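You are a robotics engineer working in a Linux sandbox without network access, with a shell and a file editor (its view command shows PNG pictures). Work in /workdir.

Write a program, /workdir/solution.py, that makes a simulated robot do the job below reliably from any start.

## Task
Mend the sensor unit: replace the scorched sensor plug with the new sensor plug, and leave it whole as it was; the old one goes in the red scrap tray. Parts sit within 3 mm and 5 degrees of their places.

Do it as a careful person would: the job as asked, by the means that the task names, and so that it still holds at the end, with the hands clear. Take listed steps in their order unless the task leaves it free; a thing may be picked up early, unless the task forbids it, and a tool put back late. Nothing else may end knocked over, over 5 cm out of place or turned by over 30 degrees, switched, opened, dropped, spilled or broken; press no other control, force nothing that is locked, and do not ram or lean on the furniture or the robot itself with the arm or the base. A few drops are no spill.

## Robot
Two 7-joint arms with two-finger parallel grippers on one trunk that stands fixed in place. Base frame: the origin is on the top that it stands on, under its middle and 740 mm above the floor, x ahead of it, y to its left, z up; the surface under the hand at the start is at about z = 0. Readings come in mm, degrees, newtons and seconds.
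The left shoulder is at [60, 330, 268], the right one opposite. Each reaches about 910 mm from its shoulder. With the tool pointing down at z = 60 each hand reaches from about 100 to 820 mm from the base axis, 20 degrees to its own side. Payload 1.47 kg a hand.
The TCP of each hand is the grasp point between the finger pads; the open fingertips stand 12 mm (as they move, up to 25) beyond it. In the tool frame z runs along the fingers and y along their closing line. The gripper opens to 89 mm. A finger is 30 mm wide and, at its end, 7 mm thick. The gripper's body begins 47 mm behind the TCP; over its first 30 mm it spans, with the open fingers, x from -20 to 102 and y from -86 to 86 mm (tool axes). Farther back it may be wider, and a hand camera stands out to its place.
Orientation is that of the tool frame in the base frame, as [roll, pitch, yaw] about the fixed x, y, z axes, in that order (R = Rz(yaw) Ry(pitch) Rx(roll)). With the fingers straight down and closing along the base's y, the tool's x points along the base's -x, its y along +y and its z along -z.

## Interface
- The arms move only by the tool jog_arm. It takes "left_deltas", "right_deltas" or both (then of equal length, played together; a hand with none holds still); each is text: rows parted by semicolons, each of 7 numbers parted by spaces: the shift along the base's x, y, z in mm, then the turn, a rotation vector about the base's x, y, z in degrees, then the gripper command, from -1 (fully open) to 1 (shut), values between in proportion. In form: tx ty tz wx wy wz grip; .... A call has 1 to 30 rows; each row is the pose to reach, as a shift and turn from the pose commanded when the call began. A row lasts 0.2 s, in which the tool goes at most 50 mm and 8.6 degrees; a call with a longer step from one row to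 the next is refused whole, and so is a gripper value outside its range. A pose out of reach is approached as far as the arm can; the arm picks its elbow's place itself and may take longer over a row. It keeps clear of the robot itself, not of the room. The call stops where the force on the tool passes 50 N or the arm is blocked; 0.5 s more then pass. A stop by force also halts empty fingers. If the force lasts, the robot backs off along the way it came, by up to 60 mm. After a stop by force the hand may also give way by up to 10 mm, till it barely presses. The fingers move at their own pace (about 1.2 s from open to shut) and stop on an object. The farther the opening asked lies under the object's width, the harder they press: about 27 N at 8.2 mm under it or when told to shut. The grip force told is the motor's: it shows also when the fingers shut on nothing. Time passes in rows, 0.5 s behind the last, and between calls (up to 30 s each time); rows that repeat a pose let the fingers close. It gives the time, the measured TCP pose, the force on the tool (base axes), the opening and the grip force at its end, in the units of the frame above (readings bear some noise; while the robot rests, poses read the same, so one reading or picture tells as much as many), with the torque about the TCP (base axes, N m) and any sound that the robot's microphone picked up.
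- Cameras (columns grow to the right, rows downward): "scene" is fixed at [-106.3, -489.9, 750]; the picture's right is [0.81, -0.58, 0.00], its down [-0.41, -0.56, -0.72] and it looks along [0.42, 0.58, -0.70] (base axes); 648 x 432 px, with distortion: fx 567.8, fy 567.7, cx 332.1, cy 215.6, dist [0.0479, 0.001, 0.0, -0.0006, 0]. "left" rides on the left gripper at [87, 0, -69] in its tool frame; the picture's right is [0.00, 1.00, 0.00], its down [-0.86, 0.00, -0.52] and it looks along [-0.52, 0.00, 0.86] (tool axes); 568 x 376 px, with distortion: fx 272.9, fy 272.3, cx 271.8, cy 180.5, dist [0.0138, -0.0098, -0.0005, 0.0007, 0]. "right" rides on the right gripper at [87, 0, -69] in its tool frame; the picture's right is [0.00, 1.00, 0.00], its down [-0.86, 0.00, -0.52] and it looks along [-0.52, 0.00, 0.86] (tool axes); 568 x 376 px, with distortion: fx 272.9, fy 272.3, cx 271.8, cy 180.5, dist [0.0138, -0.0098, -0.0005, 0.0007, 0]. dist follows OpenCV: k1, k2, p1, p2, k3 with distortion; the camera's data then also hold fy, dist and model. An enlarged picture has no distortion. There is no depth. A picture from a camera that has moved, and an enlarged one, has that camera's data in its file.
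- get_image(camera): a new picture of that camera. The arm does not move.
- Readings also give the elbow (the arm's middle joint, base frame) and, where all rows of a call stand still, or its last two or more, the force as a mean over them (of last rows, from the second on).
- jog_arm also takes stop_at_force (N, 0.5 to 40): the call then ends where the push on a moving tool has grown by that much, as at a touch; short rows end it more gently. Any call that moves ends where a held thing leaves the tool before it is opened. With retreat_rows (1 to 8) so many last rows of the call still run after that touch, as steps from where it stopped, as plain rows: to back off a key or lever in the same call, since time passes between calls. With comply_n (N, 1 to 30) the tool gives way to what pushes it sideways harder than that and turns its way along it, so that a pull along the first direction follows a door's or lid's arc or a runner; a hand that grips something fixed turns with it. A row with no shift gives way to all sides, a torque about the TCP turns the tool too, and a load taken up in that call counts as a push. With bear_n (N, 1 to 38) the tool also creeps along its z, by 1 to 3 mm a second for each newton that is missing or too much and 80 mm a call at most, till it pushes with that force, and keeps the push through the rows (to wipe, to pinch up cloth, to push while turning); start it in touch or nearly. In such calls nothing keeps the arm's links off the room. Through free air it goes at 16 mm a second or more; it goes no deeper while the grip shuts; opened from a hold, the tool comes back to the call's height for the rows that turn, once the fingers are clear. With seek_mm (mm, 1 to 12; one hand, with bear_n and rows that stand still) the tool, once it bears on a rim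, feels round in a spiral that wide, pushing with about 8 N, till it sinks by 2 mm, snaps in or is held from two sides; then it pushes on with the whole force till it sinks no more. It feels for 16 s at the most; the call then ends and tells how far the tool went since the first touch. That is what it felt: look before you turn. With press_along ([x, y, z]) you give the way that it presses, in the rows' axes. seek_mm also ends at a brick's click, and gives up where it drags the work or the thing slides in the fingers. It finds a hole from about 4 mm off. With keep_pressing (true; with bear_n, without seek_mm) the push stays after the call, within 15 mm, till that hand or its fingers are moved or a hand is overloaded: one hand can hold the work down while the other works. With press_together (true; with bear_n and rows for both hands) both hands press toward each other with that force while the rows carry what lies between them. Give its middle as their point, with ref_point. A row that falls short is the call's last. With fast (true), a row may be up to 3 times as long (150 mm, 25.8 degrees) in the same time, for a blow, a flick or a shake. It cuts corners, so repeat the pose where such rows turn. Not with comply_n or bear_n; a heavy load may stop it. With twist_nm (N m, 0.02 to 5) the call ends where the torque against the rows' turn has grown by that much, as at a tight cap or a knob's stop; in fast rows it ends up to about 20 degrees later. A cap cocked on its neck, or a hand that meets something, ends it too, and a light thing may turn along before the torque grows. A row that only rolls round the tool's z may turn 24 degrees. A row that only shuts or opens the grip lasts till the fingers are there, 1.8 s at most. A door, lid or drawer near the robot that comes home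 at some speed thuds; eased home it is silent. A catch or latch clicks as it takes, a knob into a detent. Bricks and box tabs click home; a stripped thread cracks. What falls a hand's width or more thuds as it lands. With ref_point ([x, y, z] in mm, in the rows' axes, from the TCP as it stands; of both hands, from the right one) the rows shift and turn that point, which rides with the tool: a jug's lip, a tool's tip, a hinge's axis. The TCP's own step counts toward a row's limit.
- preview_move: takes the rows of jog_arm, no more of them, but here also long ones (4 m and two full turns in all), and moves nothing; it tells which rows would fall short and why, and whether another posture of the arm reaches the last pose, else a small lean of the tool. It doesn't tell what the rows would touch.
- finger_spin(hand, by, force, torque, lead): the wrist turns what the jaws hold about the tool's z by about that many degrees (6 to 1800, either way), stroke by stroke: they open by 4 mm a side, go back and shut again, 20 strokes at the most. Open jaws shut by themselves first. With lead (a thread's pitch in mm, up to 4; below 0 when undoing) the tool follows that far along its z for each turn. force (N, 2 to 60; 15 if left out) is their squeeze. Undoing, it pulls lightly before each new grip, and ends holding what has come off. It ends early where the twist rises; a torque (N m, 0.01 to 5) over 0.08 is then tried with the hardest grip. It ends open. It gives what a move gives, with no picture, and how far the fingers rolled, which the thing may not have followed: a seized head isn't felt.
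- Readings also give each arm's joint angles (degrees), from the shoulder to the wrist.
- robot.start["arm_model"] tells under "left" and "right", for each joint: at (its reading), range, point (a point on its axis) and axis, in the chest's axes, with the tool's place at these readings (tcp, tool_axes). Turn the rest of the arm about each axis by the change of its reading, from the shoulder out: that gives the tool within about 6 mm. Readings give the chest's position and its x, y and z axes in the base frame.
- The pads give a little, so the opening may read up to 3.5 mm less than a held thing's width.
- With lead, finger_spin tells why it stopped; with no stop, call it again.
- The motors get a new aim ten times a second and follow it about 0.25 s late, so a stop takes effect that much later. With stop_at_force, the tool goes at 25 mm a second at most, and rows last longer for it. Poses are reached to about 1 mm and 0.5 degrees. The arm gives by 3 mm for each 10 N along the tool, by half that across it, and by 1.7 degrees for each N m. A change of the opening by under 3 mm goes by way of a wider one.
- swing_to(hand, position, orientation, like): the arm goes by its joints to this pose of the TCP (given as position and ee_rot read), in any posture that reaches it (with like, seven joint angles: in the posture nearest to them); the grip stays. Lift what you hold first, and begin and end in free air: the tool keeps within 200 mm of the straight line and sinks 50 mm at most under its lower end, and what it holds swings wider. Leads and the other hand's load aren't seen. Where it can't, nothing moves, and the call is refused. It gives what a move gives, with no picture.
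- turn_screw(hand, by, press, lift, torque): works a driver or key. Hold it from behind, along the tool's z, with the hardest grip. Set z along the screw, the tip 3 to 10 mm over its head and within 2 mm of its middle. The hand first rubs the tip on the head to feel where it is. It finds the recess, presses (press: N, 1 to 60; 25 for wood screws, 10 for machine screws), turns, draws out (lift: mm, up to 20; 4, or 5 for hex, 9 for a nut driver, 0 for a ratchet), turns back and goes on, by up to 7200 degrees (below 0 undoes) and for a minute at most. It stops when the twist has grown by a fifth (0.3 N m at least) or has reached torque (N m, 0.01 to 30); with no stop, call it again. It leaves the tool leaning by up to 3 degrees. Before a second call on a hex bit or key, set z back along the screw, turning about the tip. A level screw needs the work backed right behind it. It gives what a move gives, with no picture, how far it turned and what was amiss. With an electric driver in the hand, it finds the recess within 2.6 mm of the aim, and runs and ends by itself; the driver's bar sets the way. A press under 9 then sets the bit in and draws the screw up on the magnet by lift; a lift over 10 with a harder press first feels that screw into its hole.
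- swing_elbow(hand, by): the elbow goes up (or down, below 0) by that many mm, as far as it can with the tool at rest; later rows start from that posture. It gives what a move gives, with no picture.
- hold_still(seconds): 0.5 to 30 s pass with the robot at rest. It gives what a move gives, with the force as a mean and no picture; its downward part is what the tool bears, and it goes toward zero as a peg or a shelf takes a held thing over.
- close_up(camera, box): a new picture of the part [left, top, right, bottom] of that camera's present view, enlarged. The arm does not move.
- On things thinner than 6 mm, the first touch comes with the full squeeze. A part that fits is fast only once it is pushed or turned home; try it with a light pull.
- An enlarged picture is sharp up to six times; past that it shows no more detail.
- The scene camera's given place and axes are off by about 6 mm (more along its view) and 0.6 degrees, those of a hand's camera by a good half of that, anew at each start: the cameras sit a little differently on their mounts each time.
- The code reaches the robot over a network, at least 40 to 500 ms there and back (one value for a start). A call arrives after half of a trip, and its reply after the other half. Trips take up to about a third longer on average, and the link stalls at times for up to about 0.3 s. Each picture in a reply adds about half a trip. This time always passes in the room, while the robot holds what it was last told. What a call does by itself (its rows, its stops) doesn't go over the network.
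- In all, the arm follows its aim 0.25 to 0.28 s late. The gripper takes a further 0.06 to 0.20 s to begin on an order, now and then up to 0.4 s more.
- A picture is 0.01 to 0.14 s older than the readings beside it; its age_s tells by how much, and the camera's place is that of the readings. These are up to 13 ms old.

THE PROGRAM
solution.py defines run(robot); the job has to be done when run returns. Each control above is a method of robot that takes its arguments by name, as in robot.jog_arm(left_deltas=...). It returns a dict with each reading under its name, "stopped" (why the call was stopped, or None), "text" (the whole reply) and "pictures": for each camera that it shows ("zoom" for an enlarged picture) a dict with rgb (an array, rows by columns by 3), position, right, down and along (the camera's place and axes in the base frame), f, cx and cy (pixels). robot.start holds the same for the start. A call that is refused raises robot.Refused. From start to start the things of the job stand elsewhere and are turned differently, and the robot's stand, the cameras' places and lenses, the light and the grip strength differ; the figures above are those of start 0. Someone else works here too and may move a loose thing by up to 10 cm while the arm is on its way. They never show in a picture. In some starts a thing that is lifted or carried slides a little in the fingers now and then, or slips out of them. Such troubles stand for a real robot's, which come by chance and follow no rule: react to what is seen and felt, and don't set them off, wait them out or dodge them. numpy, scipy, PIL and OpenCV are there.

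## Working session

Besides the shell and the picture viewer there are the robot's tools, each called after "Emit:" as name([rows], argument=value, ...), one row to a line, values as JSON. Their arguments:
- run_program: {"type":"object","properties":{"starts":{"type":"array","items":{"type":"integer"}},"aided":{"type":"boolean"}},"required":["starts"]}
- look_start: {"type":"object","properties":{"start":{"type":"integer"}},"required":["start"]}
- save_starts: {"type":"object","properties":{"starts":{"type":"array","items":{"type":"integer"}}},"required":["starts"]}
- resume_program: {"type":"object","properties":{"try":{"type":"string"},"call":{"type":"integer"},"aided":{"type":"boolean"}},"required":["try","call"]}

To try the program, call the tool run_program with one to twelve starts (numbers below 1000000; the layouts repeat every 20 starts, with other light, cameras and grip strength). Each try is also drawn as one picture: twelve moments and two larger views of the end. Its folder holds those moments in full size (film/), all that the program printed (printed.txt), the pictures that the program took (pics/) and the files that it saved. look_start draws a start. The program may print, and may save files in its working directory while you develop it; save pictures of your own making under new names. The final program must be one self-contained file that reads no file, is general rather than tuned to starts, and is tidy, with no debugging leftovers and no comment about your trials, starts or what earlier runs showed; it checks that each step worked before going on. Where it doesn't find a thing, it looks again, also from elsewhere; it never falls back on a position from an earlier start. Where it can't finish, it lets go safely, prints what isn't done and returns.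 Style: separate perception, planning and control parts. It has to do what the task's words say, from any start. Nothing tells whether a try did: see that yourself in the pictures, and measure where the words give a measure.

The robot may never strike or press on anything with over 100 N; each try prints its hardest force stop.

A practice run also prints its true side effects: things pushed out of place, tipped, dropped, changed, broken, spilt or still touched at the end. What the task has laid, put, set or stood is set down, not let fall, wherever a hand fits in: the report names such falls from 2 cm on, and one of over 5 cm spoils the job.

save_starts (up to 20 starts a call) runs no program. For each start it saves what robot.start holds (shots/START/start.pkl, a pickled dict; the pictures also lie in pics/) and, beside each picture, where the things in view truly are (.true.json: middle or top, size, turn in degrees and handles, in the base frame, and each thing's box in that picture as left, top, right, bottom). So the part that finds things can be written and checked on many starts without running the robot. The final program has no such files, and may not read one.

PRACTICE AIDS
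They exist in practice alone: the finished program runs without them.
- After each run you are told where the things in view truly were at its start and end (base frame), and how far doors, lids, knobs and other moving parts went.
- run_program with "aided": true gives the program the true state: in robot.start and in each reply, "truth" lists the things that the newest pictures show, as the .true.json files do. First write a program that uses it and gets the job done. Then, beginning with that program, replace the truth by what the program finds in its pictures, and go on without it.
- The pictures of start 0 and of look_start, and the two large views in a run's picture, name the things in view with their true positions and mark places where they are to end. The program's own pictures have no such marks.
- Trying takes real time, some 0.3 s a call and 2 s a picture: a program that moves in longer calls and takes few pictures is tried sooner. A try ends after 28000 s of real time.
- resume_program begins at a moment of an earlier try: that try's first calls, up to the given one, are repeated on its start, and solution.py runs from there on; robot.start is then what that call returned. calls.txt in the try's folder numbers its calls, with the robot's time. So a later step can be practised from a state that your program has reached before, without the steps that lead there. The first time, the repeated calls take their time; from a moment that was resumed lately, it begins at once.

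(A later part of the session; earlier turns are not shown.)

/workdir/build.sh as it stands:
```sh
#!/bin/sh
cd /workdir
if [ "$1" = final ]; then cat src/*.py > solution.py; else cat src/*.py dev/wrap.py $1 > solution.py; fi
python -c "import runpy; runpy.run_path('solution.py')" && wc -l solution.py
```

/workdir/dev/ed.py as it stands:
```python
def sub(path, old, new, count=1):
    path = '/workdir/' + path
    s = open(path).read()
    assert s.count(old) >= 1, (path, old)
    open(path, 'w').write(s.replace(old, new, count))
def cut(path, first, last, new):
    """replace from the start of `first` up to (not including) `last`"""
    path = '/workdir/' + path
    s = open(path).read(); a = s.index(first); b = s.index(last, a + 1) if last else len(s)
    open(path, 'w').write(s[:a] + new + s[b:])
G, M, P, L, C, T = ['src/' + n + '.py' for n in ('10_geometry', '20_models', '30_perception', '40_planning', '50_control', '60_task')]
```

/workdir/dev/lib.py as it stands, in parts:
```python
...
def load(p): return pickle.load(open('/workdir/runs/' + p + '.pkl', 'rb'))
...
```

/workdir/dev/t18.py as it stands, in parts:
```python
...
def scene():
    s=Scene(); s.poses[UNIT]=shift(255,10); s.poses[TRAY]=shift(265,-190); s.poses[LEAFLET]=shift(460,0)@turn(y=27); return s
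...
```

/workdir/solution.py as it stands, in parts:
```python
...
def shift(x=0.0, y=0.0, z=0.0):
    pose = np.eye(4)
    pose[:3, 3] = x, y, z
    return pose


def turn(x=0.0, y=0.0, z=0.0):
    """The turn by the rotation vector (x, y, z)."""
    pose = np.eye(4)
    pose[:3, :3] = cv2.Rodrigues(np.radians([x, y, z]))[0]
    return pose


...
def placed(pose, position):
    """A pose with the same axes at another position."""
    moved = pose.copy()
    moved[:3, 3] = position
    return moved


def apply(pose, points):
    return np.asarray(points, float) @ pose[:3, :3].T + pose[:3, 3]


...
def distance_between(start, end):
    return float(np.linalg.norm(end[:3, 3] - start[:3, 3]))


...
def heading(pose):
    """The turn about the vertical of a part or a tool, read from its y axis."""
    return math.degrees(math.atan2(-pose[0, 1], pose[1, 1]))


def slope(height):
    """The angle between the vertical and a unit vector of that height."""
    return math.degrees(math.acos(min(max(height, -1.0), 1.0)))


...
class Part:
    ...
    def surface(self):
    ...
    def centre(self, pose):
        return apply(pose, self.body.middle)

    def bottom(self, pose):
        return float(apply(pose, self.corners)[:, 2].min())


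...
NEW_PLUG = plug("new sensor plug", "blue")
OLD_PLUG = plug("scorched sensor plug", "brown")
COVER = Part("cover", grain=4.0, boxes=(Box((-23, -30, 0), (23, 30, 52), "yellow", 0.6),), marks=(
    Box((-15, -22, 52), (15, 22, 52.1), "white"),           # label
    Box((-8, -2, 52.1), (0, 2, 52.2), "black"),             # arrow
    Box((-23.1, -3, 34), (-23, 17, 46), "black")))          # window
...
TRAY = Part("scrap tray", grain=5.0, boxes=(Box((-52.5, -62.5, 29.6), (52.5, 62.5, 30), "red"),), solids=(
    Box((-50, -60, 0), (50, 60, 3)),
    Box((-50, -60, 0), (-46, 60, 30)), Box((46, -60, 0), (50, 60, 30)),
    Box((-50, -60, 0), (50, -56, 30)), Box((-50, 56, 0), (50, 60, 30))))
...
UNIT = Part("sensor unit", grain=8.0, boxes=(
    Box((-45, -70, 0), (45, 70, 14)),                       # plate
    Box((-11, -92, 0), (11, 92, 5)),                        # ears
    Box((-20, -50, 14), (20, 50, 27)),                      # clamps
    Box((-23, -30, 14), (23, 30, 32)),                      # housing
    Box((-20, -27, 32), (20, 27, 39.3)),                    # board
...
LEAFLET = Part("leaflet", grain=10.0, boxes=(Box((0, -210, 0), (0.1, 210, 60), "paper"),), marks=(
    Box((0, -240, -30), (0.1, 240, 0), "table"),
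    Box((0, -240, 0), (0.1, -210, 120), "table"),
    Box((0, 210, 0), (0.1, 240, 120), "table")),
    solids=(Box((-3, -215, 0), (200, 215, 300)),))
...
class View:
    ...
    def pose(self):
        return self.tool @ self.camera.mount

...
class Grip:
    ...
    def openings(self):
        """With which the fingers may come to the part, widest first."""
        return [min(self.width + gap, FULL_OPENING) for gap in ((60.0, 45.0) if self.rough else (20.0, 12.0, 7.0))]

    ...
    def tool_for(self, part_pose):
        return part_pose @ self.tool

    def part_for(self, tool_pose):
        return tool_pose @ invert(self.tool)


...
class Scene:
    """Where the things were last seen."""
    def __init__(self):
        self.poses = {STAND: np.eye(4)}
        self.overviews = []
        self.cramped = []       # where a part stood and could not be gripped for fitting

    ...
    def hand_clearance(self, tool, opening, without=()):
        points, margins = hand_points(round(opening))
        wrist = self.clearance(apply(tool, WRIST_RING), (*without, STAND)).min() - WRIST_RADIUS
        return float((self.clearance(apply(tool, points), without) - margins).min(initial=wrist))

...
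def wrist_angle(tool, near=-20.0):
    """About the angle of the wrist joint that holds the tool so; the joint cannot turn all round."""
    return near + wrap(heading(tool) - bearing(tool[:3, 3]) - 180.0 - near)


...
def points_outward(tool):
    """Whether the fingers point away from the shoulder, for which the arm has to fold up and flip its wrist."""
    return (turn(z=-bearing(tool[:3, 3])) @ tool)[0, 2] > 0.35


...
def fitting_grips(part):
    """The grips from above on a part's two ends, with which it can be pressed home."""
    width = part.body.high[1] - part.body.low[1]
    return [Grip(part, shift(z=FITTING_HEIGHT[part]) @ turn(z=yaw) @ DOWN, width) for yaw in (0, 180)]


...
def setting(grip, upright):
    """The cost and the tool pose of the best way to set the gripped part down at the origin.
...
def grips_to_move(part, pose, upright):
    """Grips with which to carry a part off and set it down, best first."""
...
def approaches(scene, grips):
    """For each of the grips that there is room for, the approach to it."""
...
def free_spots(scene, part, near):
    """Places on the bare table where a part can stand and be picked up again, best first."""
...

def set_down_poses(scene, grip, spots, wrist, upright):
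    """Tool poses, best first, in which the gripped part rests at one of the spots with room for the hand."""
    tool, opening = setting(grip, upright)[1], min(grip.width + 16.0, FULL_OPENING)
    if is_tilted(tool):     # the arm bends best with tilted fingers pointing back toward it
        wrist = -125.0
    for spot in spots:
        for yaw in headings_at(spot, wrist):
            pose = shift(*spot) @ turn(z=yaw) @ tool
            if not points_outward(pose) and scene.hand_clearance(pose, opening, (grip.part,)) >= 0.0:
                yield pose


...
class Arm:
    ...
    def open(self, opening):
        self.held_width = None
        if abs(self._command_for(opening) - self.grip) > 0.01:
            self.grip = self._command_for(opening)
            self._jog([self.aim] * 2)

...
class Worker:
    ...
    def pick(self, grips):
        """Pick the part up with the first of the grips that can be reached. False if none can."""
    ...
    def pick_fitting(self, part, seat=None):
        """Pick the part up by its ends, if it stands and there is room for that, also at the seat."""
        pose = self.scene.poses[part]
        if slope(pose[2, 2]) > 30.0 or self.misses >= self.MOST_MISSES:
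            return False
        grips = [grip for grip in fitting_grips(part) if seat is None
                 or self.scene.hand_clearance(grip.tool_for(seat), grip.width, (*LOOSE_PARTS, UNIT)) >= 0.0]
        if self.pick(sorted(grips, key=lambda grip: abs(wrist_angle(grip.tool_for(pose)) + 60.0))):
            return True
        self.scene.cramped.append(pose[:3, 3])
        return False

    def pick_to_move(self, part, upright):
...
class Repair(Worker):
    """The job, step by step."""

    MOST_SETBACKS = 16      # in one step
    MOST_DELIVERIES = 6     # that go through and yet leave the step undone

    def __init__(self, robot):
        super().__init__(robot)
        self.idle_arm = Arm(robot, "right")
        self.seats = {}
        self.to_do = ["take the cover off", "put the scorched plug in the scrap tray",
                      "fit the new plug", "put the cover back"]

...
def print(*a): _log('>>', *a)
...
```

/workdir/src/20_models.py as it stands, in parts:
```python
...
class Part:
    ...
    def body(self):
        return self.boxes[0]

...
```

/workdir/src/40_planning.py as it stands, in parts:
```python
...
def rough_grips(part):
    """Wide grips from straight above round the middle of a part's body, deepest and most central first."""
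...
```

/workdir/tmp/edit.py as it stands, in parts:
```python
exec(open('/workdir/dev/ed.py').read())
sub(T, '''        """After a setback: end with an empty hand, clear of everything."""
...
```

```bash
cd /workdir && grep -n "preview:" runs/039_start43/log.txt | cut -c1-200 | head; cat dev/lib.py | head -40; ./build.sh final; cat > tmp/t.py <<'EOF'
import sys, pickle; sys.path.insert(0,'/workdir')
from solution import *
d=pickle.load(open('/workdir/runs/039_start43/18_locate.pkl','rb')); pose=d['pose']
sc=Scene(); sc.poses[UNIT] = shift(205, -40, 0); sc.poses[COVER] = shift(341, 260, 0)@turn(z=54); sc.poses[LEAFLET] = shift(335, -52, 0) @ turn(z=-1); sc.poses[TRAY]=shift(215,-240); sc.poses[NEW_PLUG]=pose
print(np.round(pose,2))
gs=grips_to_move(NEW_PLUG,pose,True)
print(len(gs))
n=0
for g in gs[:400]:
    t=g.tool_for(pose); c,st=setting(g,True)
    ok=any(True for _ in approaches(sc,[g]))
    n+=1
    if n<25 or ok and n<120: print(n, 'w %.1f area %.0f'%(g.width,g.area), 'hd %.0f tilt %.0f'%(heading(t),slope(-t[2,2])), np.round(t[:3,3],1), 'cost %.0f settilt %.0f'%(c,slope(-st[2,2])), ok, round(sc.hand_clearance(t,g.width,(NEW_PLUG,)),1))
EOF
python tmp/t.py
```

```text
19: 165.5 #107    preview: left hand would fall short: row 2 (row 2: the arm is stretched; short by 15.0 mm and 6.0 degrees; another post
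21: 190.3 #120    preview: left hand would fall short: row 2 (row 2: the arm is stretched; short by 12.0 mm and 5.0 degrees; another post
import pickle, sys, time, glob, os
for f in sorted(glob.glob('/workdir/src/*.py')): exec(compile(open(f).read(), f, 'exec'))
np.set_printoptions(precision=2, suppress=True, linewidth=200)
def load(p): return pickle.load(open('/workdir/runs/' + p + '.pkl', 'rb'))
def tool_of(p):
    t = shift(*p['tcp']); t[:3, :3] = Rotation.from_euler('xyz', p['rpy'], degrees=True).as_matrix(); return t
def view_of(p, cam): return View(p, cam, tool_of(p), p['w'])
def tr(truth, name):
    for t in truth if isinstance(truth, list) else truth['things']:
        if t['name'] == name and 'centre' in t: return t
def wire(v, part, pose, gain=1.3, im=None):
    if im is None: im = np.clip(v.rgb * gain, 0, 255).astype(np.uint8)[..., ::-1].copy()
    if pose is None: return im
    for b in part.boxes + part.marks:
        c = v.project(apply(pose, b.corners))
        for i in range(8):
            for k in (1, 2, 4):
                if not i & k: cv2.line(im, tuple(np.round(c[i] * 8).astype(int)), tuple(np.round(c[i | k] * 8).astype(int)), (0, 255, 255), 1, cv2.LINE_AA, 3)
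    return im
def like(v, *cols):
    ch = [((v.likeness(c) + 1) * 127).astype(np.uint8) for c in cols]
    return np.dstack((ch * 3)[:3])
def sheet(ims, cols, name='a', scale=1):
    ims = [cv2.resize(i, None, fx=scale, fy=scale, interpolation=cv2.INTER_AREA) for i in ims]
    h = max(i.shape[0] for i in ims); w = max(i.shape[1] for i in ims)
    W = np.zeros((h * ((len(ims) + cols - 1) // cols), w * cols, 3), np.uint8)
    for j, i in enumerate(ims): W[(j // cols) * h:(j // cols) * h + i.shape[0], (j % cols) * w:(j % cols) * w + i.shape[1]] = i
    cv2.imwrite('/workdir/tmp/%s.png' % name, W)
def xyh(p): return None if p is None else np.round([*p[:3, 3], heading(p)], 1)
PARTS={p.name:p for p in (COVER,NEW_PLUG,OLD_PLUG,TRAY)}
def dump(run, n):
    d = pickle.load(open(glob.glob('/workdir/runs/%s/%02d_*.pkl' % (run, n))[0], 'rb')); vs = []
    for p in d['views']:
        cam = Camera.__new__(Camera); cam.mount, cam.told_mount, cam.cast = p['mount'], p['told'], p['cast']; cam.table_brightness = p.get('level', 4.75)
        vs.append(View(p, cam, p['tool'], p['opening']))
    d['views'] = vs; d['part'] = PARTS.get(d.get('part'), COVER); return d
1748 solution.py
[[ 1.7000e-01  2.1000e-01  9.6000e-01  2.2406e+02]
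 [ 3.0000e-02 -9.8000e-01  2.1000e-01  1.4465e+02]
 [ 9.8000e-01 -1.0000e-02 -1.7000e-01  9.2300e+00]
 [ 0.0000e+00  0.0000e+00  0.0000e+00  1.0000e+00]]
3126
1 w 24.2 area 88 hd -168 tilt 30 [250.1 150.3  22.3] cost 35 settilt 63 False -45.0
2 w 24.2 area 80 hd -168 tilt 35 [251.5 150.6  20.8] cost 30 settilt 60 False -45.0
3 w 24.2 area 80 hd -168 tilt 40 [252.7 150.9  19.1] cost 28 settilt 55 False -45.0
4 w 24.2 area 76 hd -168 tilt 45 [253.7 151.1  17.3] cost 24 settilt 52 False -45.0
5 w 24.2 area 88 hd -168 tilt 25 [248.7 149.9  23.6] cost 44 settilt 63 False -45.0
6 w 24.2 area 95 hd -168 tilt 20 [247.1 149.6  24.6] cost 55 settilt 63 False -45.0
7 w 24.0 area 76 hd -168 tilt 30 [251.8 150.7  21.3] cost 35 settilt 63 False -45.0
8 w 24.0 area 68 hd -168 tilt 40 [254.2 151.2  17.9] cost 24 settilt 60 False -45.0
9 w 24.2 area 68 hd -168 tilt 35 [252.  150.7  21.6] cost 28 settilt 63 False -45.0
10 w 24.0 area 68 hd -168 tilt 35 [253.1 150.9  19.7] cost 28 settilt 63 False -45.0
11 w 24.2 area 88 hd -168 tilt 40 [251.2 150.5  20.4] cost 42 settilt 45 False -45.0
12 w 24.2 area 72 hd -168 tilt 30 [250.6 150.4  23.1] cost 35 settilt 63 False -45.0
13 w 24.2 area 64 hd -168 tilt 40 [253.3 151.   19.9] cost 24 settilt 60 False -45.0
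14 w 24.2 area 64 hd -168 tilt 45 [254.4 151.2  18. ] cost 22 settilt 55 False -45.0
15 w 24.2 area 103 hd -168 tilt 25 [246.9 149.5  24.4] cost 64 settilt 52 False -45.0
16 w 24.0 area 64 hd -168 tilt 45 [255.1 151.4  15.9] cost 22 settilt 55 False -45.0
17 w 24.2 area 80 hd -168 tilt 45 [252.3 150.8  18.7] cost 36 settilt 42 False -45.0
18 w 24.2 area 95 hd -168 tilt 30 [248.5 149.9  23.3] cost 56 settilt 50 False -45.0
19 w 24.2 area 76 hd -168 tilt 25 [249.1 150.   24.5] cost 44 settilt 63 False -45.0
20 w 24.2 area 88 hd -168 tilt 35 [249.9 150.2  21.9] cost 49 settilt 47 False -45.0
21 w 24.2 area 107 hd -168 tilt 15 [243.9 148.9  27. ] cost 74 settilt 60 False -45.0
22 w 24.0 area 76 hd -168 tilt 25 [250.5 150.3  22.7] cost 44 settilt 63 False -45.0
23 w 24.2 area 68 hd -168 tilt 45 [253.  150.9  19.4] cost 29 settilt 47 False -45.0
24 w 24.2 area 80 hd -168 tilt 30 [248.9 150.   24.1] cost 46 settilt 55 False -45.0
```

```bash
cd /workdir && cat > tmp/p.py <<'EOF'
exec(open('/workdir/dev/ed.py').read())
sub(L, '''def set_down_poses(''', '''def can_be_stood_up(scene, part, pose):
    """Whether a part at that pose stands, or else there is room to reach it aslant from the side of its top."""
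    way = pose[:3, 2] * (0.6, 0.6, 0.0) + (0.0, 0.0, 0.8)
    gaps = scene.gaps(part.centre(pose) + np.outer((120.0, 250.0), way), (part,), far=150.0)
    return slope(pose[2, 2]) < 45.0 or (gaps > (90.0, 125.0)).all()


def set_down_poses(''')
sub(L, '''            if not points_outward(pose) and scene.hand_clearance(pose, opening, (grip.part,)) >= 0.0:
''', '''            if points_outward(pose) or (upright and not can_be_stood_up(scene, grip.part, grip.part_for(pose))):
                continue
            if scene.hand_clearance(pose, opening, (grip.part,)) >= 0.0:
''')
sub(L, "# where a part stood and could not be gripped for fitting", "# where a part could not be gripped for fitting")
sub(T, '''        if self.pick(sorted(grips, key=lambda grip: abs(wrist_angle(grip.tool_for(pose)) + 60.0))):
            return True
        self.scene.cramped.append(pose[:3, 3])
        return False
''', '''        return self.pick(sorted(grips, key=lambda grip: abs(wrist_angle(grip.tool_for(pose)) + 60.0)))
''')
sub(T, '''        pose = self.scene.poses[part]
        if self.misses < self.MOST_MISSES and self.pick(grips_to_move''', '''        pose = self.scene.poses[part]
        self.scene.cramped.append(part.centre(pose))
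        if self.misses < self.MOST_MISSES and self.pick(grips_to_move''')
sub(T, "MOST_DELIVERIES = 6 ", "MOST_DELIVERIES = 8 ")
EOF
python tmp/p.py; ./build.sh final; cat > tmp/t.py <<'EOF'
import sys, pickle, time; sys.path.insert(0,'/workdir')
from solution import *
Scene.is_bare=lambda s,a,b: True
d=pickle.load(open('/workdir/runs/039_start43/18_locate.pkl','rb')); pose0=d['pose']
rng=np.random.default_rng(0)
def world():
    ux,uy=rng.choice([205,255,305]),rng.choice([-40,10,60])
    sc=Scene(); sc.poses[UNIT] = shift(ux, uy, 0); sc.poses[LEAFLET] = shift(ux+rng.uniform(120,170), uy+rng.uniform(-110,110), 0) @ turn(z=rng.uniform(-8,8)); sc.poses[TRAY]=shift(ux+10,uy-200)
    sc.poses[COVER]=shift(*next(free_spots(sc,COVER,np.array([ux,uy,0]))))@turn(z=rng.uniform(-30,60))
    return sc,ux,uy
def rest(part,pose):
    up=pose[2,:3]; k=np.abs(up).argmax(); ax=pose[:3,k]*np.sign(up[k])
    r=np.cross(ax,(0,0,1)); a=math.degrees(math.asin(min(np.linalg.norm(r),1)))
    c=part.centre(pose); p=shift(*c)@turn(*(r/max(np.linalg.norm(r),1e-9)*a))@shift(*-c)@pose
    return shift(z=-part.bottom(p))@p
hist={}
for trial in range(60):
    sc,ux,uy=world(); part=NEW_PLUG
    while True:
        base=[shift(z=pose0[2,3])@placed(pose0,(0,0,0)), turn(y=90), turn(y=-90), turn(x=90), turn(x=180)][rng.choice(5,p=[.4,.2,.2,.15,.05])]
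        p=shift(ux+rng.uniform(-110,110),uy+rng.uniform(-100,200),0)@turn(z=rng.uniform(0,360))@base
        p=shift(z=-part.bottom(p))@p
        if sc.gaps(apply(p,part.surface.points)).min()>3: break
    sc.poses[part]=p; steps=[]
    for n in range(8):
        p=sc.poses[part]
        if slope(p[2,2])<30 and any(True for _ in approaches(sc,fitting_grips(part))): steps.append('FIT'); break
        sc.cramped.append(part.centre(p))
        a=next(approaches(sc,grips_to_move(part,p,True)),None)
        if a is None: steps.append('rough'); break
        t=next(set_down_poses(sc,a.grip,free_spots(sc,part,a.goal[:3,3]),wrist_angle(a.goal),True),None)
        if t is None: steps.append('noplace'); break
        sc.poses[part]=rest(part,a.grip.part_for(t)); steps.append('%d>%d(%dmm)'%(slope(p[2,2]),slope(sc.poses[part][2,2]),distance_between(t,a.goal)))
    hist[(len(steps),steps[-1])]=hist.get((len(steps),steps[-1]),0)+1
    if len(steps)>2 or steps[-1]!='FIT': print(trial,steps,flush=True)
print(hist)
EOF
time OMP_NUM_THREADS=1 python tmp/t.py
```

```text
1755 solution.py
2 ['180>90(266mm)', '90>0(53mm)', 'FIT']
3 ['90>0(35mm)', '0>0(55mm)', '0>0(63mm)', 'FIT']
4 ['90>90(183mm)', '90>0(117mm)', 'FIT']
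6 ['90>0(345mm)', '0>0(61mm)', 'FIT']
7 ['90>90(105mm)', '90>0(64mm)', 'FIT']
8 ['99>90(178mm)', '90>0(62mm)', '0>0(56mm)', 'FIT']
10 ['99>90(307mm)', '90>0(60mm)', 'FIT']
12 ['99>0(330mm)', '0>0(61mm)', '0>0(56mm)', 'FIT']
13 ['180>90(335mm)', '90>0(89mm)', 'FIT']
14 ['99>90(131mm)', '90>0(82mm)', 'FIT']
18 ['99>0(49mm)', '0>0(56mm)', 'FIT']
20 ['90>90(322mm)', '90>0(62mm)', 'FIT']
21 ['99>0(376mm)', '0>0(61mm)', 'FIT']
22 ['rough']
23 ['90>90(268mm)', '90>0(67mm)', 'FIT']
24 ['99>0(290mm)', '0>0(57mm)', 'FIT']
25 ['99>0(416mm)', '0>0(55mm)', '0>0(58mm)', '0>0(54mm)', 'FIT']
27 ['90>90(359mm)', '90>0(48mm)', '0>0(56mm)', 'FIT']
30 ['90>0(55mm)', '0>0(57mm)', 'FIT']
31 ['99>90(368mm)', '90>0(53mm)', 'FIT']
32 ['90>90(97mm)', '90>0(57mm)', 'FIT']
33 ['90>90(412mm)', '90>0(57mm)', 'FIT']
34 ['90>90(429mm)', '90>0(54mm)', 'FIT']
35 ['90>90(297mm)', '90>0(53mm)', 'FIT']
36 ['180>90(243mm)', '90>90(56mm)', '90>0(57mm)', 'FIT']
38 ['99>0(253mm)', '0>0(56mm)', 'FIT']
39 ['90>90(371mm)', '90>0(60mm)', 'FIT']
42 ['99>0(314mm)', '0>0(550mm)', '0>0(56mm)', '0>0(56mm)', 'FIT']
44 ['90>90(262mm)', '90>0(61mm)', 'FIT']
45 ['90>0(158mm)', '0>0(57mm)', '0>0(56mm)', 'FIT']
46 ['99>90(44mm)', '90>0(51mm)', 'FIT']
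47 ['99>89(224mm)', '89>0(62mm)', 'FIT']
48 ['99>90(168mm)', '90>0(57mm)', '0>0(56mm)', 'FIT']
49 ['99>90(331mm)', '90>0(61mm)', 'FIT']
50 ['90>0(237mm)', '0>0(59mm)', 'FIT']
52 ['rough']
53 ['180>90(52mm)', '90>0(45mm)', 'FIT']
55 ['90>90(50mm)', '90>0(49mm)', 'FIT']
56 ['180>90(419mm)', '90>0(46mm)', 'FIT']
57 ['180>90(373mm)', '90>0(27mm)', '0>0(101mm)', '0>0(56mm)', '0>0(56mm)', 'FIT']
58 ['90>90(276mm)', '90>0(64mm)', 'FIT']
59 ['99>90(241mm)', '90>0(62mm)', 'FIT']
{(2, 'FIT'): 18, (3, 'FIT'): 30, (4, 'FIT'): 7, (1, 'rough'): 2, (5, 'FIT'): 2, (6, 'FIT'): 1}
real	8m1.934s
user	7m3.506s
sys	0m0.556s
```

```bash
cd /workdir && cat > tmp/p.py <<'EOF'
exec(open('/workdir/dev/ed.py').read())
cut(L, 'def can_be_stood_up(', 'def set_down_poses(', '''def can_be_taken_up(scene, part, pose):
    """Whether there is room to grip a part for fitting or, if it lies, aslant from its top's side to stand it up."""
    centre = part.centre(pose)
    if slope(pose[2, 2]) < 45.0:
        standing = shift(*centre[:2]) @ turn(z=heading(pose))
        return any(scene.hand_clearance(grip.tool_for(standing), grip.openings[0], (part,)) > 4.0
                   for grip in fitting_grips(part))
    way = pose[:3, 2] * (0.6, 0.6, 0.0) + (0.0, 0.0, 0.8)
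    return (scene.gaps(centre + np.outer((120.0, 250.0), way), (part,), far=150.0) > (90.0, 125.0)).all()


''')
sub(L, "not can_be_stood_up(", "not can_be_taken_up(")
EOF
python tmp/p.py; ./build.sh final; sed -i 's/range(60)/range(40)/' tmp/t.py; python - <<'EOF'
import sys; sys.path.insert(0,'/workdir')
from solution import *
sc=Scene()
for part in (COVER,NEW_PLUG,OLD_PLUG):
    print([sc.hand_clearance(g.tool_for(shift(400,100)), g.openings[0], (part,)) for g in fitting_grips(part)])
EOF
time OMP_NUM_THREADS=1 python tmp/t.py
```

```text
1759 solution.py
[15.0, 15.0]
[6.916666666666664, 6.916666666666664]
[6.916666666666664, 6.916666666666664]
2 ['180>90(266mm)', '90>0(53mm)', 'FIT']
4 ['90>90(183mm)', '90>0(117mm)', 'FIT']
7 ['90>90(105mm)', '90>0(64mm)', 'FIT']
8 ['99>90(178mm)', '90>0(51mm)', 'FIT']
10 ['99>90(307mm)', '90>0(60mm)', 'FIT']
13 ['180>90(335mm)', '90>0(133mm)', 'FIT']
14 ['99>90(131mm)', '90>0(82mm)', 'FIT']
20 ['90>90(322mm)', '90>0(62mm)', 'FIT']
22 ['rough']
23 ['90>90(268mm)', '90>0(67mm)', 'FIT']
27 ['90>90(359mm)', '90>0(86mm)', 'FIT']
31 ['99>90(368mm)', '90>0(53mm)', 'FIT']
32 ['90>90(97mm)', '90>0(57mm)', 'FIT']
33 ['90>90(412mm)', '90>0(85mm)', 'FIT']
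34 ['90>90(429mm)', '90>0(54mm)', 'FIT']
35 ['90>90(297mm)', '90>0(53mm)', 'FIT']
36 ['180>90(243mm)', '90>90(56mm)', '90>0(57mm)', 'FIT']
39 ['90>90(371mm)', '90>0(60mm)', 'FIT']
{(2, 'FIT'): 22, (3, 'FIT'): 16, (1, 'rough'): 1, (4, 'FIT'): 1}
real	4m2.642s
user	3m47.995s
sys	0m0.313s
```

```bash
cd /workdir && grep -n "^LEAFLET" -B3 -A10 src/20_models.py; python - <<'EOF'
s=open('/workdir/tmp/t.py').read()
s=s.replace("    sc.poses[part]=p; steps=[]\n","""    sc.poses[part]=p; steps=[]
    if trial!=22: continue
    print(np.round(part.centre(p)), np.round(p[:3,:3],2), ux,uy, np.round(sc.poses[LEAFLET][:2,3]), np.round(sc.poses[COVER][:2,3]))
    sc.poses[part]=shift(*part.centre(p) - part.body.middle)
    a=next(approaches(sc,rough_grips(part)),None); print(a and (np.round(a.goal,1),a.opening)); break
""")
open('/workdir/tmp/t2.py','w').write(s)
EOF
OMP_NUM_THREADS=1 python tmp/t2.py
```

```text
109-PLUG_SEAT_HEIGHT = 40.0
110-
111-# The leaflet is known by the lower part of its sheet and the table seen around that.
112:LEAFLET = Part("leaflet", grain=10.0, boxes=(Box((0, -210, 0), (0.1, 210, 60), "paper"),), marks=(
113-    Box((0, -240, -30), (0.1, 240, 0), "table"),
114-    Box((0, -240, 0), (0.1, -210, 120), "table"),
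115-    Box((0, 210, 0), (0.1, 240, 120), "table")),
116-    solids=(Box((-3, -215, 0), (200, 215, 300)),))
117:LEAFLET_LEAN = 27.0
118-
119-STAND = Part("robot's stand", grain=50.0, boxes=(
120-    Box((-90, -50, 0), (35, 50, 60)),                       # foot of the mast
121-    Box((-150, -26, 60), (75, 26, 107)),                    # bracket
122-    Box((-50, -20, 107), (0, 20, 900)),                     # mast
123-    Box((0, 270, 0), (120, 390, 330)), Box((0, -390, 0), (120, -270, 330))))    # shoulders
124-
125-DOWN = turn(y=180.0)        # the tool with its fingers straight down and its camera toward the robot
126-FULL_OPENING = 88.8
127-FINGER_WIDTH = 30.0
[344.  78.  12.] [[ 0.97 -0.    0.25]
 [ 0.25  0.   -0.97]
 [ 0.    1.    0.  ]] 255 10 [404. -73.] [300. 180.]
None
{}
```

```bash
cd /workdir && grep -n "LEAFLET" src/*.py; grep -n "^def locate_leaflet" -A26 src/30_perception.py; sed -n 125,160p src/20_models.py
```

```text
src/20_models.py:112:LEAFLET = Part("leaflet", grain=10.0, boxes=(Box((0, -210, 0), (0.1, 210, 60), "paper"),), marks=(
src/20_models.py:117:LEAFLET_LEAN = 27.0
src/30_perception.py:355:    poses = [shift(x, y) @ turn(z=yaw) @ turn(y=LEAFLET_LEAN)
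src/30_perception.py:357:    pose, share = match(LEAFLET, views, poses, np.array([8, 12, 0, 0, 0, 3]))
src/40_planning.py:122:        return self.hides(eye, [point], without=set(self.poses) - {LEAFLET, STAND})[0]
src/60_task.py:326:                self.note(LEAFLET, locate_leaflet(fresh))
353:def locate_leaflet(views):
354-    """The pose of the leaflet's sheet, from wide views; None if there is none."""
355-    poses = [shift(x, y) @ turn(z=yaw) @ turn(y=LEAFLET_LEAN)
356-             for x in range(240, 620, 20) for y in range(-300, 360, 30) for yaw in range(-30, 31, 10)]
357-    pose, share = match(LEAFLET, views, poses, np.array([8, 12, 0, 0, 0, 3]))
358-    return pose if share > LEAST_SHARE else None
359-
360-
361-def pinpoint(part, views, point):
362-    """About where close views of the point show the part's body; None if one of them does not."""
363-    pixels = []
364-    for view in views:
365-        found = blobs(part, view, point)
366-        if not found:
367-            return None
368-        aside = [np.linalg.norm(pixel - view.project(point)) / view.scale_at(point) for pixel, _ in found]
369-        pixels.append(max(zip(found, aside), key=lambda f: math.sqrt(f[0][1]) - 0.3 * f[1])[0][0])
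370-    return np.clip(triangulate(views, pixels), (-math.inf, -math.inf, 5.0), (math.inf, math.inf, 90.0))
371-
372-
373-def poses_by_body(part, views, point):
374-    """The poses that fit the part's body alone; its dark bits mislead where the ground is dark too."""
375-    stances = [turn(x=roll) @ turn(y=pitch) for roll in (0, 30, 60, 90) for pitch in (0, 45, 90, 135)]
376-    spread = np.array([part.grain] * 3 + [10, 10, 10])
377-    body, _ = match(part.bare_body, views, poses_at(part, point, stances), spread, stages=5)
378-    middle = refine(part.bare_body, views, body, FREE_SLACK) @ shift(*part.body.middle)
379-    return [refine(part, views, middle @ turn(y=pitch) @ turn(z=yaw) @ shift(*-part.body.middle), FREE_SLACK)
DOWN = turn(y=180.0)        # the tool with its fingers straight down and its camera toward the robot
FULL_OPENING = 88.8
FINGER_WIDTH = 30.0
ROUNDED_TIP = 2.0           # the end of a finger that gives no hold
WRIST_RING = 76.0 * RING + (0.0, 0.0, -247.0)
WRIST_RADIUS = 45.0         # of the arm's last bend, which lies somewhere on that ring in the tool frame


def fingertip(opening):
    """How far the fingertips stand beyond the TCP."""
    return float(np.interp(opening, (0, 13, 27, 45, 67, 89), (24.6, 25.3, 25.2, 23.7, 19.6, 12.4)))


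def fingers(opening):
    """Both fingers in the tool frame, each as pad, backing, knuckle and link."""
    tip, boxes = fingertip(opening), []
    for half_width, inner, outer, back, front in ((15, 0, 7, 55, 0), (13, 0, 13, 55, 12),
                                                  (15, 6, 24, 62, 44), (15, 10, 40, 80, 58)):
        for side in (-1, 1):
            low, high = sorted((side * (opening / 2 + inner), side * (opening / 2 + outer)))
            boxes.append(Box((-half_width, low, tip - back), (half_width, high, tip - front)))
    return boxes


def hand_body(opening):
    """The hand behind the fingers, in the tool frame."""
    span = 52.0 + 0.4 * opening
    return [Box((-15, -span, -85), (15, span, -42)),        # linkages
            Box((-20, -50, -77), (20, 50, -47)),            # palm
            Box((20, -20, -115), (104, 20, -47)),           # camera
            Box((-55, -55, -290), (48, 55, -77))]           # motor and wrist
```

```bash
cd /workdir && sed -i 's/ @ turn(z=rng.uniform(-8,8));/ @ turn(z=rng.uniform(-8,8)) @ turn(y=27);/' tmp/t.py && cat > tmp/t3.py <<'EOF'
import sys, pickle; sys.path.insert(0,'/workdir')
from solution import *
Scene.is_bare=lambda s,a,b: True
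d=pickle.load(open('/workdir/runs/039_start43/18_locate.pkl','rb')); pose=d['pose']
sc=Scene(); sc.poses[UNIT] = shift(205, -40, 0); sc.poses[COVER] = shift(341, 260, 0)@turn(z=54); sc.poses[LEAFLET] = pickle.load(open('/workdir/runs/039_start43/01_survey.pkl','rb'))['pose']; sc.poses[TRAY]=shift(215,-240); sc.poses[NEW_PLUG]=pose
gs=grips_to_move(NEW_PLUG,pose,True)
seen=set()
for g in gs:
    t=g.tool_for(pose); c,st=setting(g,True); key=(round(heading(t)),round(slope(-t[2,2])),c>300)
    if key in seen: continue
    seen.add(key)
    if c<300: print('hd %.0f tilt %.0f'%(heading(t),slope(-t[2,2])), 'cost %.0f settilt %.0f'%(c,slope(-st[2,2])), [round(sc.hand_clearance(t,g.width,(NEW_PLUG,*w)),1) for w in ((),(LEAFLET,),(COVER,))])
print(can_be_taken_up(sc,NEW_PLUG,pose))
a=next(approaches(sc,gs)); print(heading(a.goal), slope(-a.goal[2,2]), setting(a.grip,True)[0])
sc.cramped.append(NEW_PLUG.centre(pose))
t=next(set_down_poses(sc,a.grip,free_spots(sc,NEW_PLUG,a.goal[:3,3]),wrist_angle(a.goal),True)); print(np.round(t,2))
sc.poses[NEW_PLUG]=p=a.grip.part_for(t)
a=next(approaches(sc,grips_to_move(NEW_PLUG,p,True))); print(heading(a.goal), slope(-a.goal[2,2]), setting(a.grip,True)[0])
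EOF
OMP_NUM_THREADS=1 python tmp/t3.py & OMP_NUM_THREADS=1 python tmp/t.py; wait
```

```text
hd -168 tilt 30 cost 35 settilt 63 [-42.4, -8.2, -42.4]
hd -168 tilt 35 cost 30 settilt 60 [-45.0, -9.6, -45.0]
hd -168 tilt 40 cost 28 settilt 55 [-45.0, -19.9, -45.0]
hd -168 tilt 45 cost 24 settilt 52 [-45.0, -31.2, -45.0]
hd -168 tilt 25 cost 44 settilt 63 [-19.4, -6.8, -19.4]
hd -168 tilt 20 cost 55 settilt 63 [-8.0, -5.3, -8.0]
hd -168 tilt 15 cost 74 settilt 60 [-8.0, -2.4, -8.0]
hd 12 tilt 45 cost 50 settilt 35 [-45.0, -9.5, -45.0]
hd 12 tilt 40 cost 64 settilt 35 [-45.0, -8.4, -45.0]
False
-167.59665491305282 5.022239416493328 302.0
[[ 1.8000e-01 -9.8000e-01  2.0000e-02  2.5968e+02]
 [-9.8000e-01 -1.8000e-01 -9.0000e-02  1.0178e+02]
 [ 9.0000e-02  0.0000e+00 -1.0000e+00  2.9030e+01]
 [ 0.0000e+00  0.0000e+00  0.0000e+00  1.0000e+00]]
100.1865948953172 4.999999999999992 74.00000000000001
2 ['180>90(270mm)', '90>0(63mm)', 'FIT']
4 ['90>90(173mm)', '90>0(338mm)', 'FIT']
7 ['90>90(105mm)', '90>0(64mm)', 'FIT']
8 ['99>90(92mm)', '90>0(54mm)', 'FIT']
10 ['99>90(223mm)', '90>0(62mm)', 'FIT']
13 ['180>90(298mm)', '90>0(24mm)', 'FIT']
14 ['99>90(131mm)', '90>0(82mm)', 'FIT']
31 ['99>90(315mm)', '90>0(61mm)', 'FIT']
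32 ['90>90(56mm)', '90>0(41mm)', 'FIT']
33 ['90>90(25mm)', '90>0(184mm)', 'FIT']
34 ['90>90(254mm)', '90>0(562mm)', 'FIT']
36 ['180>90(268mm)', '90>0(26mm)', 'FIT']
39 ['90>90(370mm)', '90>0(61mm)', 'FIT']
{(2, 'FIT'): 27, (3, 'FIT'): 13}
```

```bash
cd /workdir && ./build.sh final && python dev/unused.py; ./build.sh dev/e12.py
```

```text
1759 solution.py
def run
[]
1866 solution.py
```

Emit:
run_program(starts=[43,100,101,104,105,106,108,111], aided=true)

```text
start 43: the program ran to its end; ended at 825 s after 510 calls; force stops 0; side effects: none; picture: runs/040_start43/film.png
truly, at the start (base frame, mm): new sensor plug middle [214.0, 171.0, 19.0], turned -73.0 degrees; unit cover middle [205.0, -40.0, 58.0], turned -90.0 degrees; red scrap tray top [215.0, -240.0, 3.0], turned -90.0 degrees; sensor unit leaflet middle [436.0, -56.0, 133.0], turned -91.0 degrees; red scrap tray middle [215.0, -240.0, 15.0], turned -90.0 degrees; sensor board middle [267.0, -423.0, 17.0], turned -91.0 degrees
truly, at the end (base frame, mm): new sensor plug middle [204.0, -40.0, 59.0], turned -90.0 degrees; unit cover middle [205.0, -40.0, 58.0], turned -90.0 degrees; scorched sensor plug middle [211.0, -239.0, 23.0], turned -96.0 degrees; red scrap tray top [215.0, -240.0, 3.0], turned -90.0 degrees; red scrap tray middle [215.0, -240.0, 15.0], turned -90.0 degrees; sensor unit leaflet middle [436.0, -56.0, 133.0], turned -91.0 degrees; sensor board middle [267.0, -497.0, 17.0], turned -87.0 degrees; sensor board middle [183.0, -497.0, 17.0], turned -93.0 degrees; board carrier middle [200.0, -720.0, 31.0], turned -90.0 degrees; clamp bar middle [320.0, -720.0, 17.0], turned -90.0 degrees; board rest middle [225.0, -460.0, 6.0], turned -90.0 degrees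; bar rest middle [320.0, -720.0, 6.0], turned -90.0 degrees; carrier leaflet middle [504.0, -720.0, 133.0], turned -90.0 degrees; sensor board middle [267.0, -423.0, 17.0], turned -91.0 degrees; sensor board middle [183.0, -423.0, 17.0], turned -88.0 degrees

start 100: the program ran to its end; ended at 581 s after 356 calls; force stops 0; side effects: none; picture: runs/040_start100/film.png
truly, at the start (base frame, mm): new sensor plug middle [350.0, 173.0, 19.0], turned -55.0 degrees; unit cover middle [205.0, -40.0, 58.0], turned -90.0 degrees; red scrap tray top [215.0, -240.0, 3.0], turned -90.0 degrees; sensor unit leaflet middle [450.0, -81.0, 133.0], turned -96.0 degrees; red scrap tray middle [215.0, -240.0, 15.0], turned -90.0 degrees; sensor board middle [267.0, -423.0, 17.0], turned -91.0 degrees; sensor board middle [183.0, -423.0, 17.0], turned -88.0 degrees
truly, at the end (base frame, mm): unit cover middle [205.0, -40.0, 58.0], turned -90.0 degrees; scorched sensor plug middle [214.0, -236.0, 23.0], turned -95.0 degrees; red scrap tray top [215.0, -240.0, 3.0], turned -90.0 degrees; sensor unit leaflet middle [450.0, -81.0, 133.0], turned -96.0 degrees; red scrap tray middle [215.0, -240.0, 15.0], turned -90.0 degrees; sensor board middle [267.0, -497.0, 17.0], turned -87.0 degrees; sensor board middle [183.0, -497.0, 17.0], turned -93.0 degrees; board carrier middle [200.0, -720.0, 31.0], turned -90.0 degrees; clamp bar middle [320.0, -720.0, 17.0], turned -90.0 degrees; bar rest middle [320.0, -720.0, 6.0], turned -90.0 degrees; board rest middle [225.0, -460.0, 6.0], turned -90.0 degrees; carrier leaflet middle [504.0, -720.0, 133.0], turned -90.0 degrees; sensor board middle [267.0, -423.0, 17.0], turned -91.0 degrees; sensor board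 middle [183.0, -423.0, 17.0], turned -88.0 degrees

start 101: the program ran to its end; ended at 492 s after 337 calls; force stops 0; side effects: none; picture: runs/040_start101/film.png
truly, at the start (base frame, mm): new sensor plug middle [240.0, -95.0, 19.0], turned -105.0 degrees; unit cover middle [305.0, 10.0, 58.0], turned -90.0 degrees; red scrap tray top [315.0, -190.0, 3.0], turned -90.0 degrees; sensor unit leaflet middle [535.0, -90.0, 133.0], turned -91.0 degrees; red scrap tray middle [315.0, -190.0, 15.0], turned -90.0 degrees; sensor board middle [367.0, -373.0, 17.0], turned -91.0 degrees; sensor board middle [283.0, -373.0, 17.0], turned -88.0 degrees; board rest middle [325.0, -410.0, 6.0], turned -90.0 degrees; sensor board middle [367.0, -447.0, 17.0], turned -87.0 degrees; sensor board middle [283.0, -447.0, 17.0], turned -93.0 degrees
truly, at the end (base frame, mm): new sensor plug middle [304.0, 10.0, 59.0], turned -90.0 degrees; unit cover middle [305.0, 10.0, 58.0], turned -90.0 degrees; scorched sensor plug middle [319.0, -202.0, 11.0], turned 173.0 degrees; red scrap tray top [315.0, -190.0, 3.0], turned -90.0 degrees; sensor unit leaflet middle [535.0, -90.0, 133.0], turned -91.0 degrees; red scrap tray middle [315.0, -190.0, 15.0], turned -90.0 degrees; board carrier middle [300.0, -670.0, 31.0], turned -90.0 degrees; sensor board middle [283.0, -447.0, 17.0], turned -93.0 degrees; clamp bar middle [420.0, -670.0, 17.0], turned -90.0 degrees; sensor board middle [367.0, -447.0, 17.0], turned -87.0 degrees; bar rest middle [420.0, -670.0, 6.0], turned -90.0 degrees; board rest middle [325.0, -410.0, 6.0], turned -90.0 degrees; sensor board middle [283.0, -373.0, 17.0], turned -88.0 degrees; sensor board middle [367.0, -373.0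, 17.0], turned -91.0 degrees

start 104: the program ran to its end; ended at 500 s after 263 calls; force stops 0; side effects: none; picture: runs/040_start104/film.png
truly, at the start (base frame, mm): new sensor plug middle [220.0, 33.0, 19.0], turned 156.0 degrees; unit cover middle [305.0, 60.0, 58.0], turned -90.0 degrees; red scrap tray top [315.0, -140.0, 3.0], turned -90.0 degrees; red scrap tray middle [315.0, -140.0, 15.0], turned -90.0 degrees; sensor unit leaflet middle [557.0, 183.0, 133.0], turned -83.0 degrees; sensor board middle [367.0, -323.0, 17.0], turned -91.0 degrees; sensor board middle [283.0, -323.0, 17.0], turned -88.0 degrees; board rest middle [325.0, -360.0, 6.0], turned -90.0 degrees; sensor board middle [367.0, -397.0, 17.0], turned -87.0 degrees; sensor board middle [283.0, -397.0, 17.0], turned -93.0 degrees
truly, at the end (base frame, mm): new sensor plug middle [304.0, 60.0, 59.0], turned -90.0 degrees; unit cover middle [305.0, 60.0, 58.0], turned -90.0 degrees; scorched sensor plug middle [314.0, -135.0, 23.0], turned -101.0 degrees; red scrap tray top [315.0, -140.0, 3.0], turned -90.0 degrees; red scrap tray middle [315.0, -140.0, 15.0], turned -90.0 degrees; sensor unit leaflet middle [557.0, 183.0, 133.0], turned -83.0 degrees; board carrier middle [300.0, -620.0, 31.0], turned -90.0 degrees; clamp bar middle [420.0, -620.0, 17.0], turned -90.0 degrees; sensor board middle [283.0, -323.0, 17.0], turned -88.0 degrees; bar rest middle [420.0, -620.0, 6.0], turned -90.0 degrees; sensor board middle [367.0, -323.0, 17.0], turned -91.0 degrees; sensor board middle [283.0, -397.0, 17.0], turned -93.0 degrees; sensor board middle [367.0, -397.0, 17.0], turned -87.0 degrees; board rest middle [325.0, -360.0, 6.0], turned -90.0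 degrees

start 105: the program ran to its end; ended at 410 s after 276 calls; force stops 0; side effects: none; picture: runs/040_start105/film.png
truly, at the start (base frame, mm): new sensor plug middle [300.0, 125.0, 19.0], turned -125.0 degrees; unit cover middle [205.0, 10.0, 58.0], turned -90.0 degrees; red scrap tray top [215.0, -190.0, 3.0], turned -90.0 degrees; sensor unit leaflet middle [493.0, 48.0, 133.0], turned -98.0 degrees; red scrap tray middle [215.0, -190.0, 15.0], turned -90.0 degrees; sensor board middle [267.0, -373.0, 17.0], turned -91.0 degrees
truly, at the end (base frame, mm): unit cover middle [205.0, 10.0, 58.0], turned -90.0 degrees; scorched sensor plug middle [214.0, -189.0, 23.0], turned -82.0 degrees; red scrap tray top [215.0, -190.0, 3.0], turned -90.0 degrees; sensor unit leaflet middle [493.0, 48.0, 133.0], turned -98.0 degrees; red scrap tray middle [215.0, -190.0, 15.0], turned -90.0 degrees; board carrier middle [200.0, -670.0, 31.0], turned -90.0 degrees; clamp bar middle [320.0, -670.0, 17.0], turned -90.0 degrees; bar rest middle [320.0, -670.0, 6.0], turned -90.0 degrees; carrier leaflet middle [504.0, -670.0, 133.0], turned -90.0 degrees; sensor board middle [267.0, -447.0, 17.0], turned -87.0 degrees; sensor board middle [183.0, -447.0, 17.0], turned -93.0 degrees; board rest middle [225.0, -410.0, 6.0], turned -90.0 degrees; sensor board middle [267.0, -373.0, 17.0], turned -91.0 degrees; sensor board middle [183.0, -373.0, 17.0], turned -88.0 degrees

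start 106: the program ran to its end; ended at 485 s after 311 calls; force stops 0; side effects: none; picture: runs/040_start106/film.png
truly, at the start (base frame, mm): new sensor plug middle [412.0, 32.0, 19.0], turned -119.0 degrees; unit cover middle [255.0, -40.0, 58.0], turned -90.0 degrees; red scrap tray top [265.0, -240.0, 3.0], turned -90.0 degrees; sensor unit leaflet middle [546.0, 51.0, 133.0], turned -89.0 degrees; sensor board middle [317.0, -423.0, 17.0], turned -91.0 degrees; red scrap tray middle [265.0, -240.0, 15.0], turned -90.0 degrees; sensor board middle [317.0, -497.0, 17.0], turned -87.0 degrees; sensor board middle [233.0, -423.0, 17.0], turned -88.0 degrees; board rest middle [275.0, -460.0, 6.0], turned -90.0 degrees
truly, at the end (base frame, mm): unit cover middle [255.0, -40.0, 58.0], turned -90.0 degrees; scorched sensor plug middle [263.0, -236.0, 23.0], turned -97.0 degrees; red scrap tray top [265.0, -240.0, 3.0], turned -90.0 degrees; sensor unit leaflet middle [546.0, 51.0, 133.0], turned -89.0 degrees; red scrap tray middle [265.0, -240.0, 15.0], turned -90.0 degrees; sensor board middle [233.0, -497.0, 17.0], turned -93.0 degrees; board carrier middle [250.0, -720.0, 31.0], turned -90.0 degrees; sensor board middle [317.0, -497.0, 17.0], turned -87.0 degrees; clamp bar middle [370.0, -720.0, 17.0], turned -90.0 degrees; board rest middle [275.0, -460.0, 6.0], turned -90.0 degrees; sensor board middle [233.0, -423.0, 17.0], turned -88.0 degrees; sensor board middle [317.0, -423.0, 17.0], turned -91.0 degrees; bar rest middle [370.0, -720.0, 6.0], turned -90.0 degrees; carrier leaflet middle [554.0, -720.0, 133.0], turned -90.0 degrees

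start 108: the program ran to its end; ended at 628 s after 361 calls; force stops 0; side effects: none; picture: runs/040_start108/film.png
truly, at the start (base frame, mm): new sensor plug middle [190.0, 126.0, 19.0], turned -136.0 degrees; unit cover middle [255.0, 10.0, 58.0], turned -90.0 degrees; red scrap tray top [265.0, -190.0, 3.0], turned -90.0 degrees; sensor unit leaflet middle [544.0, -103.0, 133.0], turned -98.0 degrees; red scrap tray middle [265.0, -190.0, 15.0], turned -90.0 degrees; sensor board middle [317.0, -373.0, 17.0], turned -91.0 degrees; sensor board middle [317.0, -447.0, 17.0], turned -87.0 degrees; board rest middle [275.0, -410.0, 6.0], turned -90.0 degrees
truly, at the end (base frame, mm): new sensor plug middle [254.0, 10.0, 59.0], turned -90.0 degrees; unit cover middle [255.0, 10.0, 58.0], turned -90.0 degrees; scorched sensor plug middle [257.0, -187.0, 11.0], turned 76.0 degrees; red scrap tray top [265.0, -190.0, 3.0], turned -90.0 degrees; red scrap tray middle [265.0, -190.0, 15.0], turned -90.0 degrees; sensor unit leaflet middle [544.0, -103.0, 133.0], turned -98.0 degrees; board carrier middle [250.0, -670.0, 31.0], turned -90.0 degrees; clamp bar middle [370.0, -670.0, 17.0], turned -90.0 degrees; sensor board middle [233.0, -447.0, 17.0], turned -93.0 degrees; sensor board middle [317.0, -447.0, 17.0], turned -87.0 degrees; bar rest middle [370.0, -670.0, 6.0], turned -90.0 degrees; board rest middle [275.0, -410.0, 6.0], turned -90.0 degrees; carrier leaflet middle [554.0, -670.0, 133.0], turned -90.0 degrees; sensor board middle [233.0, -373.0, 17.0], turned -88.0 degrees; sensor board middle [317.0, -373.0, 17.0], turned -91.0 degrees

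start 111: the program ran to its end; ended at 417 s after 244 calls; force stops 0; side effects: none; picture: runs/040_start111/film.png
truly, at the start (base frame, mm): new sensor plug middle [221.0, 137.0, 19.0], turned 123.0 degrees; unit cover middle [305.0, 60.0, 58.0], turned -90.0 degrees; red scrap tray top [315.0, -140.0, 3.0], turned -90.0 degrees; sensor unit leaflet middle [569.0, 151.0, 133.0], turned -91.0 degrees; red scrap tray middle [315.0, -140.0, 15.0], turned -90.0 degrees; sensor board middle [367.0, -323.0, 17.0], turned -91.0 degrees; sensor board middle [283.0, -323.0, 17.0], turned -88.0 degrees; board rest middle [325.0, -360.0, 6.0], turned -90.0 degrees; sensor board middle [367.0, -397.0, 17.0], turned -87.0 degrees; sensor board middle [283.0, -397.0, 17.0], turned -93.0 degrees
truly, at the end (base frame, mm): new sensor plug middle [304.0, 60.0, 59.0], turned -91.0 degrees; unit cover middle [305.0, 60.0, 58.0], turned -90.0 degrees; scorched sensor plug middle [299.0, -139.0, 9.0], turned -82.0 degrees; red scrap tray top [315.0, -140.0, 3.0], turned -90.0 degrees; sensor unit leaflet middle [569.0, 151.0, 133.0], turned -91.0 degrees; red scrap tray middle [315.0, -140.0, 15.0], turned -90.0 degrees; board carrier middle [300.0, -620.0, 31.0], turned -90.0 degrees; clamp bar middle [420.0, -620.0, 17.0], turned -90.0 degrees; bar rest middle [420.0, -620.0, 6.0], turned -90.0 degrees; sensor board middle [283.0, -397.0, 17.0], turned -93.0 degrees; sensor board middle [367.0, -397.0, 17.0], turned -87.0 degrees
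```

```bash
cd /workdir && for d in runs/040_*; do echo "== $d drops $(grep -c 'dropped' $d/log.txt) slips $(grep -c 'slipped' $d/log.txt) done $(grep -c 'Done:' $d/log.txt)"; grep -E ">>|END|SWING|HIGH|ROUGH" $d/log.txt | grep -v "dropped\|slipped\|Done:" | cut -c1-130; done
```

```text
== runs/040_start100 drops 4 slips 1 done 4
 580.6 #356 END real 750s previews 62 j3 -63.0 76.5 j7 -175.3 152.2
== runs/040_start101 drops 4 slips 0 done 4
 267.1 #178 >> Trying again: the scorched sensor plug is no longer where it was.
 325.8 #218    SWING None [-54.0, 46.5, 135.1, 97.9, -34.3, 114.4, -84.5] -> [51.2, -21.8, -9.5, 101.2, -3.5, 100.3, -138.4] [31.5
 491.6 #337 END real 665s previews 60 j3 -25.1 135.2 j7 -175.4 170.4
== runs/040_start104 drops 2 slips 0 done 4
 499.3 #263 END real 608s previews 47 j3 -111.4 11.6 j7 -152.5 56.7
== runs/040_start105 drops 3 slips 0 done 4
 410.2 #276 END real 553s previews 48 j3 -34.4 37.4 j7 -153.1 59.8
== runs/040_start106 drops 3 slips 0 done 4
 485.4 #311 END real 636s previews 56 j3 -114.9 12.6 j7 -164.6 145.3
== runs/040_start108 drops 4 slips 0 done 4
 628.2 #361 END real 798s previews 64 j3 -30.0 33.1 j7 -164.5 98.6
== runs/040_start111 drops 2 slips 0 done 4
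 263.8 #152 shut ROUGH None 27.5 [344.7  17.6  43.7] hd 165 tilt 0
 417.2 #244 END real 582s previews 44 j3 -38.7 20.8 j7 -161.2 58.9
== runs/040_start43 drops 4 slips 3 done 4
 807.2 #499    SWING None [-12.9, -27.2, 33.5, 99.7, 15.3, 103.9, 21.0] -> [49.3, -21.7, -8.3, 101.2, -2.9, 100.1, -139.0] [26.2, 
 825.1 #510 END real 1032s previews 94 j3 -125.7 90.0 j7 -175.5 56.1
```

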